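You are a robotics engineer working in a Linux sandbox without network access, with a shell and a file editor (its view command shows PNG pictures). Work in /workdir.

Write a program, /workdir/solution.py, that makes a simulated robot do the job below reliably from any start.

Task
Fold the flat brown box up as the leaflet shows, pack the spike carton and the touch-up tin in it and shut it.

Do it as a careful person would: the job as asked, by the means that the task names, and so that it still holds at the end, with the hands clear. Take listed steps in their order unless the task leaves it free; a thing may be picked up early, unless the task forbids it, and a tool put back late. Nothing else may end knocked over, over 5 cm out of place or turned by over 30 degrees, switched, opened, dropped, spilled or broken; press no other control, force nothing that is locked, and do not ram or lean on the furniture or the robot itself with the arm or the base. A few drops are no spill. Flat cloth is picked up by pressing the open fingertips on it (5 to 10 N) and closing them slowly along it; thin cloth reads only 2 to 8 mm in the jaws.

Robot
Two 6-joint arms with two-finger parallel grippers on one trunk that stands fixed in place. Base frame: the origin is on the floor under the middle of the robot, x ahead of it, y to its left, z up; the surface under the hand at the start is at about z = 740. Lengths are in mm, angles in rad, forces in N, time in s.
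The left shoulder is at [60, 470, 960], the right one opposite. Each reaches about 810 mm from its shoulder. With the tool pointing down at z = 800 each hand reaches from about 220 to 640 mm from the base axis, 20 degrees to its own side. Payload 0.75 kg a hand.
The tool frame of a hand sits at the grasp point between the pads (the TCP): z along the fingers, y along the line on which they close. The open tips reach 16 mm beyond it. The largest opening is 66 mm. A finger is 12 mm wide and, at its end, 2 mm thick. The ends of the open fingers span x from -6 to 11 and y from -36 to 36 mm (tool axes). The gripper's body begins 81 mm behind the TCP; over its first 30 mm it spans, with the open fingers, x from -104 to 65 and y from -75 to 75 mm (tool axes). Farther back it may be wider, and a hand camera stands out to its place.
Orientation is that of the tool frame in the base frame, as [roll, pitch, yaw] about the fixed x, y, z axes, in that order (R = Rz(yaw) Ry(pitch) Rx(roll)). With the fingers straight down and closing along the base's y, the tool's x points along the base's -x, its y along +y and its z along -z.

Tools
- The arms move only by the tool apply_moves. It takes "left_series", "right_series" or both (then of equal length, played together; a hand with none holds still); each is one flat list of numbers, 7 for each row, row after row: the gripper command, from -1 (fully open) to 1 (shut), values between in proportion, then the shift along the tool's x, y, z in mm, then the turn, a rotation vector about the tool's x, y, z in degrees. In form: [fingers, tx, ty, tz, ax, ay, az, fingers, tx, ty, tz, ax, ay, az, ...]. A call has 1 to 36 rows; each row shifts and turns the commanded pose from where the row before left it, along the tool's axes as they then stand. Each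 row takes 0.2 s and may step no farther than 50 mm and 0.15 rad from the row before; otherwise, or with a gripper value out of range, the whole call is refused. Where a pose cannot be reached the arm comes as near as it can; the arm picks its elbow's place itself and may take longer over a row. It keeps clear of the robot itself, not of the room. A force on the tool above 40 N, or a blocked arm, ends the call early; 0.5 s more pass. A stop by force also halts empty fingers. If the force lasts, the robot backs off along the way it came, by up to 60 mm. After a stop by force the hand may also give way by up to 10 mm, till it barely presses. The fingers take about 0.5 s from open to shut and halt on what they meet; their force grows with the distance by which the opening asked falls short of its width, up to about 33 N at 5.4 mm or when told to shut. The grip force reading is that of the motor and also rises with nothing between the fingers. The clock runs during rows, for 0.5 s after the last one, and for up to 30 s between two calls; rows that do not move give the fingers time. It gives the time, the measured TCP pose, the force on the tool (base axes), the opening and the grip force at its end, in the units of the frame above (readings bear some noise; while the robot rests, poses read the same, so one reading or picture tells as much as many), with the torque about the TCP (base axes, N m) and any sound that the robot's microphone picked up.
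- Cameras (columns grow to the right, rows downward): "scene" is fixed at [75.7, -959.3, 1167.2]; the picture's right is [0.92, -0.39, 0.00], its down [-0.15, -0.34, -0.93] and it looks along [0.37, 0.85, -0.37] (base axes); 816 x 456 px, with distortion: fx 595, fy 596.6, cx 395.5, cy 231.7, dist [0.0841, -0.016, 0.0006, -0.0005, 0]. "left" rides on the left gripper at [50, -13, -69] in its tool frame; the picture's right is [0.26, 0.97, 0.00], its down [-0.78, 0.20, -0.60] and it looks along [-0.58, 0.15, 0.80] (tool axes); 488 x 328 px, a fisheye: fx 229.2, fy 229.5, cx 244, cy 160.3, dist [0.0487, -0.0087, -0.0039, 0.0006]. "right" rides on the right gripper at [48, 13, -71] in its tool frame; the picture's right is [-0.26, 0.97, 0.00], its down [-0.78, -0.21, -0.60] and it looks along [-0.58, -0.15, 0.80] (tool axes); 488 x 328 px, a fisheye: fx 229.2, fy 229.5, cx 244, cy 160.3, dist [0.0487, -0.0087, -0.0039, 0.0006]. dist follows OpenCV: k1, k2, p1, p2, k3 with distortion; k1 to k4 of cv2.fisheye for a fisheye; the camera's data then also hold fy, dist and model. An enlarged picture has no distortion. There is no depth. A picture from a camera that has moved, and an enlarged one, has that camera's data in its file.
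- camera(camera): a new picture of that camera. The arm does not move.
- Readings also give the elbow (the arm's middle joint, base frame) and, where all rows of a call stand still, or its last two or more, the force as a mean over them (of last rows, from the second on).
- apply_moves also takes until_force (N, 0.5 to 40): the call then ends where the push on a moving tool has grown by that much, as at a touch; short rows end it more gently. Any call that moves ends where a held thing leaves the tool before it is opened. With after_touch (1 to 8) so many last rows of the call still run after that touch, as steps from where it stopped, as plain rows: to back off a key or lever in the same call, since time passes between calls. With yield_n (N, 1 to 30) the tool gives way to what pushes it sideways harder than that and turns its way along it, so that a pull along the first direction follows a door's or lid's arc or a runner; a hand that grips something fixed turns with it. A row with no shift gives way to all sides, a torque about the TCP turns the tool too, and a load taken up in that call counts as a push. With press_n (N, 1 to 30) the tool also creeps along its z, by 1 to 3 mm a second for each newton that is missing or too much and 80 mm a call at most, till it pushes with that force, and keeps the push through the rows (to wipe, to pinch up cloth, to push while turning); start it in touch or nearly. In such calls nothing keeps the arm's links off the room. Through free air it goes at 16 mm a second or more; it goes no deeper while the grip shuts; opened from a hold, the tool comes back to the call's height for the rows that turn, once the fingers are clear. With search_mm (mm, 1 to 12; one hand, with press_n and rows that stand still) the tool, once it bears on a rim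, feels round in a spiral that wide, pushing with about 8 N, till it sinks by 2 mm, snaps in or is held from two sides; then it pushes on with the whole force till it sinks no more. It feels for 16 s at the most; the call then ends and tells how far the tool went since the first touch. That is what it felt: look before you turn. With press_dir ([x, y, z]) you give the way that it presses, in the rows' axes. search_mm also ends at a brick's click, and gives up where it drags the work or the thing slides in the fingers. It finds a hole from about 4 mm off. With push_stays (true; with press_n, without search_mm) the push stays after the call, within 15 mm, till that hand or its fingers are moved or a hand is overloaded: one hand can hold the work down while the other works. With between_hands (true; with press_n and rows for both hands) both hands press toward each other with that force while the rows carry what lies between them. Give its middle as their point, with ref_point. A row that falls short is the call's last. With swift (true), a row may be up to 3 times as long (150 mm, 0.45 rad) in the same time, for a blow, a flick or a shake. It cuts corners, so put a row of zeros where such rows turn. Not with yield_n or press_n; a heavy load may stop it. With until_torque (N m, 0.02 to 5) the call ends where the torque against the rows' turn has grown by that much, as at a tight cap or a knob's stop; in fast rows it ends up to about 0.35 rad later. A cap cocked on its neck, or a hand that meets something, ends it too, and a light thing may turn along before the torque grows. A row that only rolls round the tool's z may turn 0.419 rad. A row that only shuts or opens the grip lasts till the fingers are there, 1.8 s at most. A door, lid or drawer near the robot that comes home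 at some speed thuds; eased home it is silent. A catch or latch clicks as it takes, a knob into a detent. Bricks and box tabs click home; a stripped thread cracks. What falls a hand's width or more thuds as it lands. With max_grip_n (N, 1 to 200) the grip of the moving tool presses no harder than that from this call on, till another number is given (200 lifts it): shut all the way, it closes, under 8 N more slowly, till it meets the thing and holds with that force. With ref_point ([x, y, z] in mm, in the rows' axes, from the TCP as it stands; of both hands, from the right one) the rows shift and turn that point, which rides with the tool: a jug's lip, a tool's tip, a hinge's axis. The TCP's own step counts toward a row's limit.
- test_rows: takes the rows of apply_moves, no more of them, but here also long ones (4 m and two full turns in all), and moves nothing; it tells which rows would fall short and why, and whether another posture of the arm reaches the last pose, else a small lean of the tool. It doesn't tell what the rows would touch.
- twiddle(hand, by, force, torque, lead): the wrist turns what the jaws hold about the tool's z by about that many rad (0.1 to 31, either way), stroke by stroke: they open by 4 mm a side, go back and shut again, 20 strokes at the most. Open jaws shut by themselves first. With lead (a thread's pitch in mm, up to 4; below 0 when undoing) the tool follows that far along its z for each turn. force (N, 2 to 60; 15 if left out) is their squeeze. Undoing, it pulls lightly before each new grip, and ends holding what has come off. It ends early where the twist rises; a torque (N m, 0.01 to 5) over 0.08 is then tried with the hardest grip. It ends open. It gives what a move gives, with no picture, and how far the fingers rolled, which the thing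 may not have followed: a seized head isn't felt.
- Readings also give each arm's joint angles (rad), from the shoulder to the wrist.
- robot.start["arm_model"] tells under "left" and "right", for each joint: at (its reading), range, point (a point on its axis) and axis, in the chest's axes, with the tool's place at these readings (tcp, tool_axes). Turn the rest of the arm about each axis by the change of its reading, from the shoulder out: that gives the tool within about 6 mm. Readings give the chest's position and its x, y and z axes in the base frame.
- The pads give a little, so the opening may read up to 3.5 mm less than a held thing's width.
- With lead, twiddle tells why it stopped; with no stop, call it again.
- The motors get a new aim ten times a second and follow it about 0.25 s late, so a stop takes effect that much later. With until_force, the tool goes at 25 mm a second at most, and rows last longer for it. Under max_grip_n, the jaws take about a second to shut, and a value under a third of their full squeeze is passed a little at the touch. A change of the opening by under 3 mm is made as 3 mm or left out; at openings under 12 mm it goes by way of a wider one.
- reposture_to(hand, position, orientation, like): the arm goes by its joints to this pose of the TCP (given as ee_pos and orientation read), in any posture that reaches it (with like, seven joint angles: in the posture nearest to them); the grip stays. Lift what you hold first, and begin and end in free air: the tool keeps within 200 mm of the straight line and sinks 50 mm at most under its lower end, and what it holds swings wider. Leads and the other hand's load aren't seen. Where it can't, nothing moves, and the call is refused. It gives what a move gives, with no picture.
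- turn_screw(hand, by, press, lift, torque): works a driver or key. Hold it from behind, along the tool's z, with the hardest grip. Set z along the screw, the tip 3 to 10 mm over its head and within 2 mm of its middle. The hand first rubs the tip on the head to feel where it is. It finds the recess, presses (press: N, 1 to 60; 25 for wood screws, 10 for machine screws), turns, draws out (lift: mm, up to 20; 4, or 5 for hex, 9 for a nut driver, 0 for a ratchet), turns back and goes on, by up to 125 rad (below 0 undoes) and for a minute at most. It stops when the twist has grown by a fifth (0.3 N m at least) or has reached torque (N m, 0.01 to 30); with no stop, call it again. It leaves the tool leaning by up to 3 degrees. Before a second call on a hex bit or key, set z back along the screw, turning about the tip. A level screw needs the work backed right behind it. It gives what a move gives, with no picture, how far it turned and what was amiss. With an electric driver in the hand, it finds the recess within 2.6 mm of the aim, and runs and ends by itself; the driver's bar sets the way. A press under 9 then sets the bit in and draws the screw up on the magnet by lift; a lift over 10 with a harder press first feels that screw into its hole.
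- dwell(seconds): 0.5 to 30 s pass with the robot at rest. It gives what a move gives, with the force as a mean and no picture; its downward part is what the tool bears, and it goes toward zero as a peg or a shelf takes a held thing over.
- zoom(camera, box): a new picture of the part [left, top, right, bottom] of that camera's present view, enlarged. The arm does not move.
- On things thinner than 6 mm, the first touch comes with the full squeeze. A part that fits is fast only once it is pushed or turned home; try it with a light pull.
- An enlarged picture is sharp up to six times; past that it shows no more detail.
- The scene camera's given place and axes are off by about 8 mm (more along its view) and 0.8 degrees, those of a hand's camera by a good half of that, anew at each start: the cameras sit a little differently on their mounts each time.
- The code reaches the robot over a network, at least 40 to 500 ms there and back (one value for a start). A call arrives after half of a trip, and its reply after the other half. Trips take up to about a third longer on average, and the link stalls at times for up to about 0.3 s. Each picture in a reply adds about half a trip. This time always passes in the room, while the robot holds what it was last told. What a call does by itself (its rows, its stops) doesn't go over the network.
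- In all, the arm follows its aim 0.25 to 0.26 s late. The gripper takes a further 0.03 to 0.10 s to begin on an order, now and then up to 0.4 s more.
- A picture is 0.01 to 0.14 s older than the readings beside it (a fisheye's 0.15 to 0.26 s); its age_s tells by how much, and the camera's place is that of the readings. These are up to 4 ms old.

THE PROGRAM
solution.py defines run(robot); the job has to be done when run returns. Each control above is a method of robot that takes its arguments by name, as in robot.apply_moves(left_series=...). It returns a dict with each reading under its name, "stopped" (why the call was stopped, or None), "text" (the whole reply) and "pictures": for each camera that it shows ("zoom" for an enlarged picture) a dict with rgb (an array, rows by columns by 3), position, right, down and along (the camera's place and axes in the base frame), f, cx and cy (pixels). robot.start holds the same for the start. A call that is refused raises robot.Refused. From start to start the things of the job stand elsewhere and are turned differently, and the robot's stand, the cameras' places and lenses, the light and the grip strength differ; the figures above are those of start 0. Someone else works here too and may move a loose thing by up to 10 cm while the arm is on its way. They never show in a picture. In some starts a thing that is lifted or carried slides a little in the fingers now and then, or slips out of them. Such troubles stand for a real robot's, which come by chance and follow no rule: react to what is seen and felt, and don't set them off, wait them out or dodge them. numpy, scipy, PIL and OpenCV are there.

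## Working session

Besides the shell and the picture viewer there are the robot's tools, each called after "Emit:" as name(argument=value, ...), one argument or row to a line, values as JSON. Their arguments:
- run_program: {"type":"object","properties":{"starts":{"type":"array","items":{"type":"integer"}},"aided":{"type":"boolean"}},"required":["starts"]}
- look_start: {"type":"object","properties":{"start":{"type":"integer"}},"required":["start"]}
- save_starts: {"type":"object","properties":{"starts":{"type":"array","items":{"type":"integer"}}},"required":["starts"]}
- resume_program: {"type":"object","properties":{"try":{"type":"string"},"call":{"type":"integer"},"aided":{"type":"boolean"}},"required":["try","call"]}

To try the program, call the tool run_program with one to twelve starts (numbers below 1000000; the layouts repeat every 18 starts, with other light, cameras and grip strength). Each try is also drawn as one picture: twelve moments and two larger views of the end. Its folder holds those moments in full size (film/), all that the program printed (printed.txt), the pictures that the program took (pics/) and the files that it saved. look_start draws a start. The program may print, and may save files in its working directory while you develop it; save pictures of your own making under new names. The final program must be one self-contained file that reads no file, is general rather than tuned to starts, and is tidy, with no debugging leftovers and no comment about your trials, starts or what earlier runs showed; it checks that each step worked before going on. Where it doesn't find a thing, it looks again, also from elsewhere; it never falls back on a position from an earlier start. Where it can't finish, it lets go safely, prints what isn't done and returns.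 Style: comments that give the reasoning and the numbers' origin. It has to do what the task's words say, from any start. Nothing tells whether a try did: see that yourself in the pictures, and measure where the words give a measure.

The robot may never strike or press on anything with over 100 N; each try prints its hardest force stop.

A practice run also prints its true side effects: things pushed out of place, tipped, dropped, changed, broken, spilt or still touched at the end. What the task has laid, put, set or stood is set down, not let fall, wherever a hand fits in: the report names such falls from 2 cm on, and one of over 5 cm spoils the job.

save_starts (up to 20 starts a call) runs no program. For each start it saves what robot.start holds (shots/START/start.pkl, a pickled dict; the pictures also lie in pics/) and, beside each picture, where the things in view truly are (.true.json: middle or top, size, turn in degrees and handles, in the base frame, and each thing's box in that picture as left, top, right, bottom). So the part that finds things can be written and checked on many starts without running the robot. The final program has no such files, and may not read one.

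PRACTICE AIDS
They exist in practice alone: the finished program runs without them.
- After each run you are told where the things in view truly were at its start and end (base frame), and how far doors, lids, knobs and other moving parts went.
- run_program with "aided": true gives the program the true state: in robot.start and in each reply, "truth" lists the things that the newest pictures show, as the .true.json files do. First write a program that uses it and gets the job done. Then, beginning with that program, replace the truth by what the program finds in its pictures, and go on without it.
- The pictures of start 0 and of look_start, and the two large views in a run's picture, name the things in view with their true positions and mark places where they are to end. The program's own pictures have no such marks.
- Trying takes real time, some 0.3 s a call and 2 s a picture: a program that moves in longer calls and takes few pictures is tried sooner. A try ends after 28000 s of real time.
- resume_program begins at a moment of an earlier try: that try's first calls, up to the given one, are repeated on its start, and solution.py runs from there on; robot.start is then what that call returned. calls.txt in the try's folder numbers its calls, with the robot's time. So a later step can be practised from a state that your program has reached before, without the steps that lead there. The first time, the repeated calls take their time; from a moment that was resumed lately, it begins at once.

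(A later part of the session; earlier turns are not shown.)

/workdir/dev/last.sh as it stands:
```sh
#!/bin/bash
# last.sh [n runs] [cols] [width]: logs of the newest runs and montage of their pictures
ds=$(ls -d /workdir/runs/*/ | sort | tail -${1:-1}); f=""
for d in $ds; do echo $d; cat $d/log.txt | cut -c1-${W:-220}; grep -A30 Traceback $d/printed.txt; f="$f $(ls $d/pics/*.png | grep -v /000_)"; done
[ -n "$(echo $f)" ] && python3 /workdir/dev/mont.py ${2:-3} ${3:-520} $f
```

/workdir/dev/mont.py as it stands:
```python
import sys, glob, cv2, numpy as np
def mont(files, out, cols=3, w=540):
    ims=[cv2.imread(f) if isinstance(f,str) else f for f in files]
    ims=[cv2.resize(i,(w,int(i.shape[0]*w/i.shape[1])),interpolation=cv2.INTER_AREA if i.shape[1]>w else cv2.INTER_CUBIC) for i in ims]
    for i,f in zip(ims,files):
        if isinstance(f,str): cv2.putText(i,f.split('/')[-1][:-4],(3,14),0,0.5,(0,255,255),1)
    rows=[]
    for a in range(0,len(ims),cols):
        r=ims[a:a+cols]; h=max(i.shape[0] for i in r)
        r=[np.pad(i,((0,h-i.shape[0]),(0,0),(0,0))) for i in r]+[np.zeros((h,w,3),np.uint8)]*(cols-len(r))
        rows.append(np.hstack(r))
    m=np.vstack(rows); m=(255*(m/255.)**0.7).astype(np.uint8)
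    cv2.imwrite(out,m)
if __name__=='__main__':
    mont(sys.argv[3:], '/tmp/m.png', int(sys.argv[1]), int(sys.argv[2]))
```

```bash
cd /workdir; dev/last.sh 1 1 800 2>&1 | sed 's/,74[12]) y/)/; s/ t0//; s/LBE=8. //; s/RBE=8. //'
```

```text
/workdir/runs/043_start3/
20 #144 L p(-7,-74,19) e(4,5,0) F(-7,12,-4) box(375,3)-180 FW=90 IW=124 LFE=90 LS=88 RFE=90 RS=88 WT=46 
shut 8.6 #145 L p(-7,-75,19) e(4,3,0) F(-4,7,-1) box(375,4)-180 FW=90 IW=121 LFE=90 LS=88 RFE=90 RS=88 WT=59 
open 14.2 #146 L p(-8,-75,19) e(3,3,0) F(-2,5,-6) box(375,4)-180 FW=90 IW=120 LFE=90 LS=88 RFE=90 RS=88 WT=56 
shut 8.6 #147 L p(-8,-76,20) e(3,2,0) F(-4,7,-1) box(375,4)180 FW=90 IW=120 LFE=90 LS=88 RFE=90 RS=88 WT=59 
open 14.2 #148 L p(-8,-76,20) e(3,2,0) F(-5,7,-3) box(375,4)180 FW=90 IW=120 LFE=90 LS=88 RFE=90 RS=88 WT=55 
shut 8.6 #149 L p(-8,-75,20) e(3,2,0) F(-4,6,0) box(375,5)180 FW=90 IW=121 LFE=90 LS=88 RFE=90 RS=88 WT=59 
open 14.2 #150 L p(-8,-75,20) e(3,2,1) F(-4,7,-4) box(375,5)180 FW=90 IW=120 LFE=90 LS=88 RFE=90 RS=88 WT=55 
up #151 L p(-8,-75,20) e(3,2,-1) F(-3,6,-5) box(375,5)180 FW=90 IW=120 LFE=90 LS=88 RFE=90 RS=88 WT=55 
grip 10 9.2 11.6 #152 L p(-8,-75,22) e(4,1,0) F(4,0,-3) box(374,6)180 FW=90 IW=120 LFE=90 LS=88 RFE=90 RS=88 WT=59 
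press 10 #153 L p(-8,-75,21) e(4,1,0) F(4,1,13) box(374,6)180 FW=90 IW=120 LFE=90 LS=88 RFE=90 RS=88 WT=60 
press 18 #154 L p(-9,-75,19) e(3,1,0) F(3,2,17) box(374,6)180 FW=90 IW=119 LFE=90 LS=88 RFE=90 RS=88 WT=60 
press 25 #155 L p(-10,-75,8) e(2,1,0) F(0,5,17) box(374,6)180 FW=90 IW=119 LFE=90 LS=88 RFE=90 RS=88 WT=61 
up #156 L p(-9,-77,14) e(3,-1,-7) F(-3,6,-6) box(374,6)180 FW=90 IW=120 LFE=90 LS=88 RFE=90 RS=88 WT=58 
grip 16 9.2 14.8 #157 L p(-8,-76,18) e(4,0,-3) F(-1,5,-5) box(374,6)180 FW=90 IW=120 LFE=90 LS=88 RFE=90 RS=88 WT=59 
press 10 #158 L p(-8,-75,17) e(4,0,0) F(5,1,4) box(374,7)180 FW=90 IW=120 LFE=90 LS=88 RFE=90 RS=88 WT=60 
press 18 #159 L p(-8,-75,16) e(4,0,0) F(3,0,18) box(374,7)180 FW=90 IW=119 LFE=90 LS=88 RFE=90 RS=88 WT=60 
press 25 #160 L p(-9,-75,10) e(3,0,0) F(4,0,20) box(374,7)180 FW=90 IW=119 LFE=90 LS=88 RFE=90 RS=88 WT=61 
up #161 L p(-11,-76,13) e(1,-1,-9) F(-2,6,-5) box(374,7)180 FW=90 IW=119 LFE=90 LS=88 RFE=90 RS=88 WT=57 
grip 24 8.6 24.6 #162 L p(-10,-75,17) e(1,-1,-4) F(-1,4,-12) box(374,8,743) y179 t1 BW=2 FW=90 IW=121 LFE=90 LS=88 RFE=90 RS=88 WT=59 
press 10 #163 L p(-10,-75,13) e(0,-1,0) F(3,-1,5) box(374,8)179 FW=90 IW=120 LFE=90 LS=88 RFE=90 RS=88 WT=60 
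press 18 #164 L p(-11,-75,13) e(0,-1,0) F(5,1,21) box(374,8)179 FW=90 IW=119 LFE=90 LS=88 RFE=90 RS=88 WT=60 
press 25 #165 L p(-11,-75,13) e(0,-1,0) F(3,2,26) box(374,8)179 FW=90 IW=119 LFE=90 LS=88 RFE=90 RS=88 WT=60 
open #166 L p(-15,-80,8) e(-5,-5,-4) F(0,0,-1) box(374,7)179 FW=89 IW=110 LFE=90 LS=88 RFE=90 RS=88 WT=50 
```

```bash
cd /workdir; ls dev runs | head -120
```

```text
dev:
arms.py
arms_old.py
base.py
dry.py
e1.py
e10.py
e11.py
e12.py
e13.py
e14.py
e15.py
e16.py
e17.py
e18.py
e19.py
e2.py
e20.py
e21.py
e22.py
e3.py
e4.py
e5.py
e6.py
e7.py
e8.py
e9.py
geo.py
job.py
job_old.py
last.sh
lib.py
mk.sh
mont.py
plan.py
rec.py
s1.pkl
s2.pkl
s3.pkl
s4.pkl

runs:
002_start1
003_start3
004_start7
005_start3
006_start4
007_start4
008_start3
009_start3
010_start3
011_start3
012_start10
013_start3
014_start3
015_start3
016_start3
017_start3
018_start3
019_start3
020_start10
020_start3
021_start3
022_start10
023_start3
024_start3
024_start4
025_start3
026_start3
027_start3
028_start3
029_start3
030_start3
031_start3
032_start3
033_start3
034_start3
035_start3
036_start3
037_start3
038_start3
039_start3
040_start3
041_start3
042_start3
043_start3
```

```bash
cd /workdir/dev; cat base.py arms.py
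```

```text
import numpy as np, cv2, time, pickle, re
from scipy.spatial.transform import Rotation as Rot
from scipy.spatial.distance import cdist
np.set_printoptions(precision=1, suppress=True, linewidth=200)
TABLE = 740.0
TIP = 16.0
def unit(v):
    v = np.asarray(v, float); return v / np.linalg.norm(v)
def rot(axis, deg):
    return Rot.from_rotvec(unit(axis) * np.radians(deg)).as_matrix()
def pose(R, p):
    T = np.eye(4); T[:3, :3] = R; T[:3, 3] = p; return T
def inv(T):
    return pose(T[:3, :3].T, -T[:3, :3].T @ T[:3, 3])
def xf(T, p):
    return np.asarray(p, float) @ T[:3, :3].T + T[:3, 3]
def frame(z, y):
    z = unit(z); y = np.asarray(y, float); y = unit(y - z * (y @ z))
    return np.column_stack([np.cross(y, z), y, z])
def rotvec(R):
    return Rot.from_matrix(R).as_rotvec()
def angle(R):
    return np.degrees(np.linalg.norm(rotvec(R)))
SH = {'left': np.array([60., 470, 960]), 'right': np.array([60., -470, 960])}
UP, FORE, HAND = 305.9, 300.0, 200.0
def ik(side, T):
    """joint angles (waist azimuth, elbow stretch 0..1, forearm roll, wrist pitch, wrist roll) in deg"""
    R = T[:3, :3]; w = T[:3, 3] - HAND * R[:, 2] - SH[side]
    az = np.arctan2(w[1], w[0]); r = np.hypot(w[0], w[1]); d = np.hypot(r, w[2])
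    c = np.clip((d * d + FORE**2 - UP**2) / (2 * d * FORE), -1, 1)
    el = np.arctan2(w[2], r) - np.arccos(c)
    fx = np.array([np.cos(el) * np.cos(az), np.cos(el) * np.sin(az), np.sin(el)])
    fy = np.array([-np.sin(az), np.cos(az), 0]); fz = np.cross(fx, fy)
    z = R[:, 2]
    pitch = np.arccos(np.clip(z @ fx, -1, 1)); roll = np.arctan2(z @ fy, -z @ fz)
    ax = np.cos(roll) * fy + np.sin(roll) * fz
    y = R[:, 1]
    spin = np.arctan2(np.cross(ax, y) @ z, ax @ y)
    return np.array([np.degrees(az), d, np.degrees(roll), np.degrees(pitch), np.degrees(spin)])
def fk(side, q):
    """q (deg): azimuth, upper arm elevation, elbow bend, forearm roll, wrist pitch, wrist roll"""
    az, up, bend, roll, pitch, spin = np.radians(q)
    d = lambda e: np.array([np.cos(e) * np.cos(az), np.cos(e) * np.sin(az), np.sin(e)])
    fx = d(up - bend); fy = np.array([-np.sin(az), np.cos(az), 0]); fz = np.cross(fx, fy)
    ax = np.cos(roll) * fy + np.sin(roll) * fz
    z = np.cos(pitch) * fx + np.sin(pitch) * np.cross(ax, fx)
    y = np.cos(spin) * ax + np.sin(spin) * np.cross(z, ax)
    return pose(np.column_stack([np.cross(y, z), y, z]), SH[side] + UP * d(up) + FORE * fx + HAND * z)
def joints(side, T):
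    az, d, roll, pitch, spin = ik(side, T)
    w = T[:3, 3] - HAND * T[:3, 2] - SH[side]
    up = np.arctan2(w[2], np.hypot(w[0], w[1])) + np.arccos(np.clip((d * d + UP**2 - FORE**2) / (2 * d * UP), -1, 1))
    bend = np.pi - np.arccos(np.clip((UP**2 + FORE**2 - d * d) / (2 * UP * FORE), -1, 1))
    return np.array([az, np.degrees(up), np.degrees(bend), roll, pitch, spin])
def jac(side, q, tip=0.0):
    """6x6: mm and rad of the tool per rad of each joint"""
    T = fk(side, q); J = np.zeros((6, 6))
    for i in range(6):
        U = fk(side, q + 0.01 * np.eye(6)[i])
        J[:, i] = np.r_[xf(U, [0, 0, tip]) - xf(T, [0, 0, tip]), rotvec(U[:3, :3] @ T[:3, :3].T)] / np.radians(0.01)
    return J
SIDES = ('left', 'right')
LOG = open('log.txt', 'w')
REC = []
def log(*a):
    print(*a, file=LOG, flush=True)
def between(A, B, s):
    R = A[:3, :3] @ Rot.from_rotvec(s * rotvec(A[:3, :3].T @ B[:3, :3])).as_matrix()
    return pose(R, A[:3, 3] + s * (B[:3, 3] - A[:3, 3]))
def apart(A, B, mm, deg):
    return max(np.linalg.norm(A[:3, 3] - B[:3, 3]) / mm, angle(A[:3, :3].T @ B[:3, :3]) / deg)
DEAD = np.array([0.15, 0.8, 0.4, 0.2, 0.3, 0.15])
STIFF = np.array([60., 290, 300, 24, 140, 12])
class Arms:
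    def __init__(s, robot, state=None):
        s.robot = robot; s.r = robot.start; s.T = {}
        s.take(robot.start)
        s.cmd = {h: s.at(h) for h in SIDES}; s.grip = {h: -1.0 for h in SIDES}; s.n = 0
        s.load = {h: np.zeros(3) for h in SIDES}; s.aim = dict(s.cmd); s.fr = {h: np.zeros(6) for h in SIDES}
        s.scene = robot.start.get('pictures', {}).get('scene')
        if state: s.__dict__.update(pickle.load(open(state, 'rb')))
    def take(s, r):
        if 'left_ee_pos' in r: s.r = r
        for t in r.get('truth') or []: s.T[t['name'].replace('flat brown box ', '')] = t
    def at(s, h):
        return pose(Rot.from_euler('xyz', s.r[h + '_orientation']).as_matrix(), s.r[h + '_ee_pos'])
    def force(s, h): return np.array(s.r[h + '_ft_force'])
    def box(s):
        b = s.T['flat brown box']
        return pose(rot([0, 0, 1], b['yaw']), [b['centre'][0], b['centre'][1], TABLE])
    def angles(s):
        b = s.T['flat brown box']
        out = 'box%s y%d t%d ' % (I(b['centre']), b['yaw'], b['tilt'])
        for n, t in sorted(s.T.items()):
            if 'now' in t and abs(t['now']) > 0.7: out += ''.join(w[0] for w in n.split()).upper() + '=%.0f ' % t['now']
        return out
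    def command(s, h, T, load):
        """the pose to ask for, so that the soft, sticky joints bring the tip to T while it pushes with load"""
        q = joints(h, T)
        return fk(h, q + DEAD * s.fr[h] + np.degrees(jac(h, q, TIP)[:3].T @ load / 1000 / STIFF))
    def go(s, left=None, right=None, step=30.0, turn=7.0, hold=0, learn=False, swing=False, push={}, press=None, along=None, carrying=False, **kw):
        """each hand: a pose, or a list of poses / (pose, grip) / grip; k-th entries are reached together"""
        way = {h: w if isinstance(w, list) else [w] for h, w in (('left', left), ('right', right)) if w is not None}
        rows = {h: [] for h in way}; cur = {h: s.aim[h] for h in way}; g = dict(s.grip)
        for k in range(max(len(w) for w in way.values())):
            tgt = {}; n = 1
            for h, w in way.items():
                e = w[k] if k < len(w) else cur[h]
                if isinstance(e, tuple): e, g[h] = e
                elif np.isscalar(e): g[h] = e; e = cur[h]
                tgt[h] = e
            if swing:
                Q = {h: (joints(h, cur[h]), joints(h, tgt[h])) for h in way}
                at = lambda h, t: fk(h, Q[h][0] + t * (Q[h][1] - Q[h][0]))
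            else: at = lambda h, t: between(cur[h], tgt[h], t)
            for h in way:
                Ts = [at(h, t) for t in np.linspace(0, 1, 11 if swing else 2)]
                for a, b in zip(Ts, Ts[1:]): n = max(n, int(np.ceil((len(Ts) - 1) * apart(a, b, step, turn) - 1e-6)))
            for h in way: rows[h] += [(at(h, (i + 1) / n), g[h]) for i in range(n)]
            cur = tgt
        N = len(next(iter(rows.values())))
        want = {h: np.array(push.get(h, s.load[h]), float) for h in way}; down = {}
        if press:
            down = {h: s.aim[h][:3, 2] if along is None else unit(along) for h in way}
            want = {h: w + (press - w @ down[h]) * down[h] for h, w in want.items()}
            kw['press_n'] = press
            if along is not None: kw['press_dir'] = (s.cmd[next(iter(way))][:3, :3].T @ unit(along)).tolist()
        todo = []
        for k in range(N + hold):
            for h in way:
                T, s.grip[h] = rows[h][min(k, N - 1)]
                if not press: s.fr[h] = np.clip(s.fr[h] + (joints(h, T) - joints(h, s.aim[h])) / 0.3, -1, 1)
                s.aim[h] = T; s.load[h] = s.load[h] + (want[h] - s.load[h]) / max(N - k, 1)
            todo.append({h: (s.command(h, s.aim[h], s.load[h]), s.grip[h]) for h in way})
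        why = s.send(todo, down, carrying, kw)
        if why: return why
        for h in way:
            off = s.at(h)[:3, 3] - s.aim[h][:3, 3]
            if press: s.aim[h] = moved(s.aim[h], (off @ down[h]) * down[h]); s.cmd[h] = s.command(h, s.aim[h], s.load[h])
            elif learn: s.cmd[h] = moved(s.cmd[h], off)
    def send(s, todo, down, carrying, kw):
        slips = 0
        while todo:
            args = {h + '_series': [] for h in todo[0]}; sent = []
            while todo and len(sent) < 36:
                n = int(max(apart(s.cmd[h], T, 46, 8.2) for h, (T, _) in todo[0].items())) + 1
                for h, (T, grip) in todo[0].items():
                    T = between(s.cmd[h], T, 1 / n); R = s.cmd[h][:3, :3]; shift = T[:3, 3] - s.cmd[h][:3, 3]; s.cmd[h] = T
                    if down: shift -= (shift @ down[h]) * down[h]
                    args[h + '_series'] += [float(grip), *(R.T @ shift).tolist(), *np.degrees(rotvec(R.T @ T[:3, :3])).tolist()]
                sent.append(todo.pop(0) if n == 1 else todo[0])
            r = s.robot.apply_moves(**args, **kw); s.take(r); s.n += 1
            extra = [l for l in r['text'].split('\n') if l and not l.startswith(('t:', 'left_', 'right_', 'chest', 'left joints', 'right joints', 'stops so far'))]
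            REC.append((s.n, dict(s.cmd), dict(s.aim), {k: v for k, v in r.items() if k != 'pictures'})); pickle.dump(REC, open('rec.pkl', 'wb'))
            if extra: log('   !!', s.n, extra)
            why = r['stopped'] or ('out of reach' if 'out of reach' in r['text'] else None)
            if why:
                s.cmd = {h: s.at(h) for h in SIDES}; slips += 1
                if 'left the tool' in why and not carrying and slips < 6:
                    todo = sent[int(re.search(r'row (\d+)', why)[1]) - 1:] + todo
                    idle = {h: (s.command(h, s.aim[h], 0.85 * s.load[h]), s.grip[h]) for h in SIDES if not down}
                    todo = [{**idle, **row} for row in todo[:1] + todo]
                    continue
                for h in SIDES: s.aim[h] = s.cmd[h]; s.fr[h] = np.zeros(6); s.load[h] = np.zeros(3)
                return why
    def rep(s, tag='', hands=SIDES):
        o = '%s #%d ' % (tag, s.n)
        for h in hands:
            B = s.box(); R = B[:3, :3].T
            o += '%s p%s e%s F%s ' % (h[0].upper(), I(xf(inv(B) @ s.at(h), [0, 0, TIP])), I(R @ (xf(s.at(h), [0, 0, TIP]) - xf(s.aim[h], [0, 0, TIP]))), I(R @ s.force(h)))
        log(o + s.angles())
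    def pic(s, cam, box=None):
        r = s.robot.camera(camera=cam) if box is None else s.robot.zoom(camera=cam, box=[int(v) for v in box])
        s.take(r); s.n += 1
        return r['pictures'][cam if box is None else 'zoom']
    def save(s, name):
        pickle.dump({k: getattr(s, k) for k in 'load cmd aim fr grip n scene T'.split()}, open(name + '.pkl', 'wb')); log('saved', name, 'at call', s.n)
def project(c, P):
    P = np.atleast_2d(P) - c['position']
    x, y, z = P @ c['right'], P @ c['down'], P @ c['along']
    f, fy = c['f'], c.get('fy', c['f']); k = c.get('dist')
    if c.get('model') == 'fisheye':
        r = np.hypot(x, y) + 1e-9; t = np.arctan2(r, z)
        d = t * (1 + k[0] * t**2 + k[1] * t**4 + k[2] * t**6 + k[3] * t**8) / r
        return np.stack([c['cx'] + f * x * d, c['cy'] + fy * y * d], -1)
    x, y = x / z, y / z
    if k is not None:
        r2 = x * x + y * y; d = 1 + k[0] * r2 + k[1] * r2**2 + k[4] * r2**3
        x, y = x * d + 2 * k[2] * x * y + k[3] * (r2 + 2 * x * x), y * d + k[2] * (r2 + 2 * y * y) + 2 * k[3] * x * y
    return np.stack([c['cx'] + f * x, c['cy'] + fy * y], -1)
def tip_pose(p, z, y):
    R = frame(z, y); return pose(R, np.asarray(p, float) - TIP * R[:, 2])
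def moved(T, d):
    T = T.copy(); T[:3, 3] += d; return T
def I(v): return '(' + ','.join('%d' % round(x) for x in v) + ')'
def lean(d, deg): return np.r_[unit(d) * np.sin(np.radians(deg)), -np.cos(np.radians(deg))]
def look(A, p, w=150):
    c = A.scene
    u, v = project(c, p)[0]; h = w * 0.56
    u = np.clip(u, w, 816 - w); v = np.clip(v, h, 456 - h)
    return A.pic('scene', [u - w, v - h, u + w, v + h])
```

```bash
cd /workdir/dev; cat geo.py
```

```text
# panel: parent, point on the hinge, outward direction when flat, outline (flat blank, mm)
def mirrored(P): return [(-x, y) for x, y in P][::-1]
def both(P): return P + mirrored(P)
PANELS = {'floor': (None, (0, 0), (0, 1), both([(86.5, -81.5), (86.5, 81.5)])),
          'front': ('floor', (0, -81.5), (0, -1), both([(86.5, -134.6), (86.5, -81.5)])),
          'top': ('front', (0, -134.6), (0, -1), both([(81.5, -141.5), (81.5, -134.6)])),
          'inner': ('top', (0, -141.5), (0, -1), both([(79.5, -189), (81.5, -141.5)])),
          'back': ('floor', (0, 81.5), (0, 1), both([(86.5, 81.5), (86.5, 134.6)])),
          'lid': ('back', (0, 134.6), (0, 1), both([(82.5, 134.6), (82.5, 287.5)])),
          'flap': ('lid', (0, 287.5), (0, 1), both([(78, 287.5), (66, 333.5)]))}
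for s_, n_ in ((1, 'R'), (-1, 'L')):
    m_ = (lambda P: P) if s_ > 0 else mirrored
    PANELS['side' + n_] = ('floor', (86.5 * s_, 0), (s_, 0), m_([(86.5, -78.3), (139.5, -78.3), (139.5, 78.3), (86.5, 78.3)]))
    PANELS['fear' + n_] = ('side' + n_, (113 * s_, -78.3), (0, -1), m_([(89, -136.5), (127, -136.5), (137, -118), (137, -78.3), (89, -78.3)]))
    PANELS['bear' + n_] = ('side' + n_, (113 * s_, 78.3), (0, 1), m_([(89, 78.3), (137, 78.3), (137, 118), (127, 136.5), (89, 136.5)]))
    PANELS['wing' + n_] = ('lid', (82 * s_, 227), (s_, 0), m_([(82, 141), (92, 142), (104, 151), (114, 163), (128.5, 190), (128.5, 264), (82, 281)]))
TRUE = {'front': 'front wall', 'top': 'wall top', 'inner': 'inner wall', 'back': 'back wall', 'lid': 'lid', 'flap': 'lid flap',
        'sideR': 'right side', 'sideL': 'left side', 'fearR': 'right front ear', 'fearL': 'left front ear',
        'bearR': 'right back ear', 'bearL': 'left back ear', 'wingR': 'right lid wing', 'wingL': 'left lid wing'}
MID = 1.5
def placed(ang):
    """box-frame transform of each panel's flat coordinates for the given fold angles"""
    out = {'floor': np.eye(4)}
    for n, (par, h, d, _) in PANELS.items():
        if par:
            R = rot([d[1], -d[0], 0], ang.get(n, 0)); h = np.array([*h, MID])
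            out[n] = out[par] @ pose(R, h - R @ h)
    return out
def fill(P, step):
    P = np.array(P, float); pts = []
    for a, b in zip(P, np.roll(P, -1, 0)):
        pts += list(np.linspace(a, b, int(np.linalg.norm(b - a) / step) + 2)[:-1])
    lo, hi = P.min(0), P.max(0)
    for x in np.arange(lo[0] + step, hi[0] - step / 2, step):
        for y in np.arange(lo[1] + step, hi[1] - step / 2, step):
            if cv2.pointPolygonTest(P.astype(np.float32), (x, y), False) > 0: pts.append((x, y))
    return np.c_[np.array(pts), np.full(len(pts), MID)]
CLOUD = {n: fill(p[3], 12) for n, p in PANELS.items()}
def card(B, ang, skip=()):
    Ts = placed(ang); P = np.vstack([xf(Ts[n], CLOUD[n]) for n in PANELS if n not in skip])
    return xf(B, P[P[:, 2] > 6])
def balls(w):
    """the hand as spheres (x, y, z, radius; tool frame) at opening w: fingers first, then the body"""
    f = [(2, 2, 12, 5), (2, 4, 2, 7), (1, 8, -12, 10), (7, 13, -32, 12), (-7, 13, -32, 12), (14, 15, -55, 14), (-14, 15, -55, 14), (16, 18, -75, 16), (-16, 18, -75, 16)]
    f = [(x, s * (y + w / 2), z, r) for s in (1, -1) for x, y, z, r in f]
    b = [(x, y, -97, 18) for x in (-12, 12) for y in (-58, -30, 0, 30, 58)]
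    b += [(56, 0, -74, 24), (40, 0, -100, 22), (-80, 0, -112, 30), (-50, 0, -115, 28), (0, 0, -130, 44), (0, 0, -165, 42), (0, 0, -200, 44)]
    return np.array(f + b, float)
NF = 18
def body(h, T, w):
    S = balls(w); P = xf(T, S[:, :3]); q = joints(h, T)
    az, e = np.radians([q[0], q[1] - q[2]]); fx = np.array([np.cos(e) * np.cos(az), np.cos(e) * np.sin(az), np.sin(e)])
    return np.r_[np.c_[P, S[:, 3]], [[*(P[-1] - k * fx), 36] for k in (50, 100, 150, 200)]]
def gap(S, U):
    return (cdist(S[:, :3], U[:, :3]) - S[:, 3:] - U[:, 3]).min()
def ease(h, T):
    """how far (about mm) the pose is from the arm's limits"""
    az, d, roll, pitch, spin = ik(h, T)
    return min(595 - d, 6 * (joints(h, T)[1] - 11), d - 180, 2 * (pitch - 18), 2 * (120 - pitch), 2 * (110 - abs(roll)), 2 * (165 - abs(spin)))
def room(S):
    """clearance of the hand's body from the table, the robot's base plate and the leaflet"""
    b = S[NF:]
    plate = np.hypot(np.maximum(S[:, 0] - 177, 0), np.maximum(S[:, 2] - 835, 0)) - S[:, 3]
    return min((b[:, 2] - b[:, 3] - TABLE).min(), plate.min(), (650 + 0.3 * (S[:, 2] - TABLE) - S[:, 0] - S[:, 3]).min())
def finger(p, z, out, flip, w=66):
    """pose with the tip of the finger on the side `out` at p"""
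    R = frame(z, flip * np.asarray(out, float))
    return pose(R, np.asarray(p, float) - TIP * R[:, 2] - flip * w / 2 * R[:, 1] - 2 * R[:, 0])
OTHER = {'left': 'right', 'right': 'left'}
def true_angles(A):
    return {n: A.T[t]['now'] for n, t in TRUE.items() if t in A.T and 'now' in A.T[t]}
```

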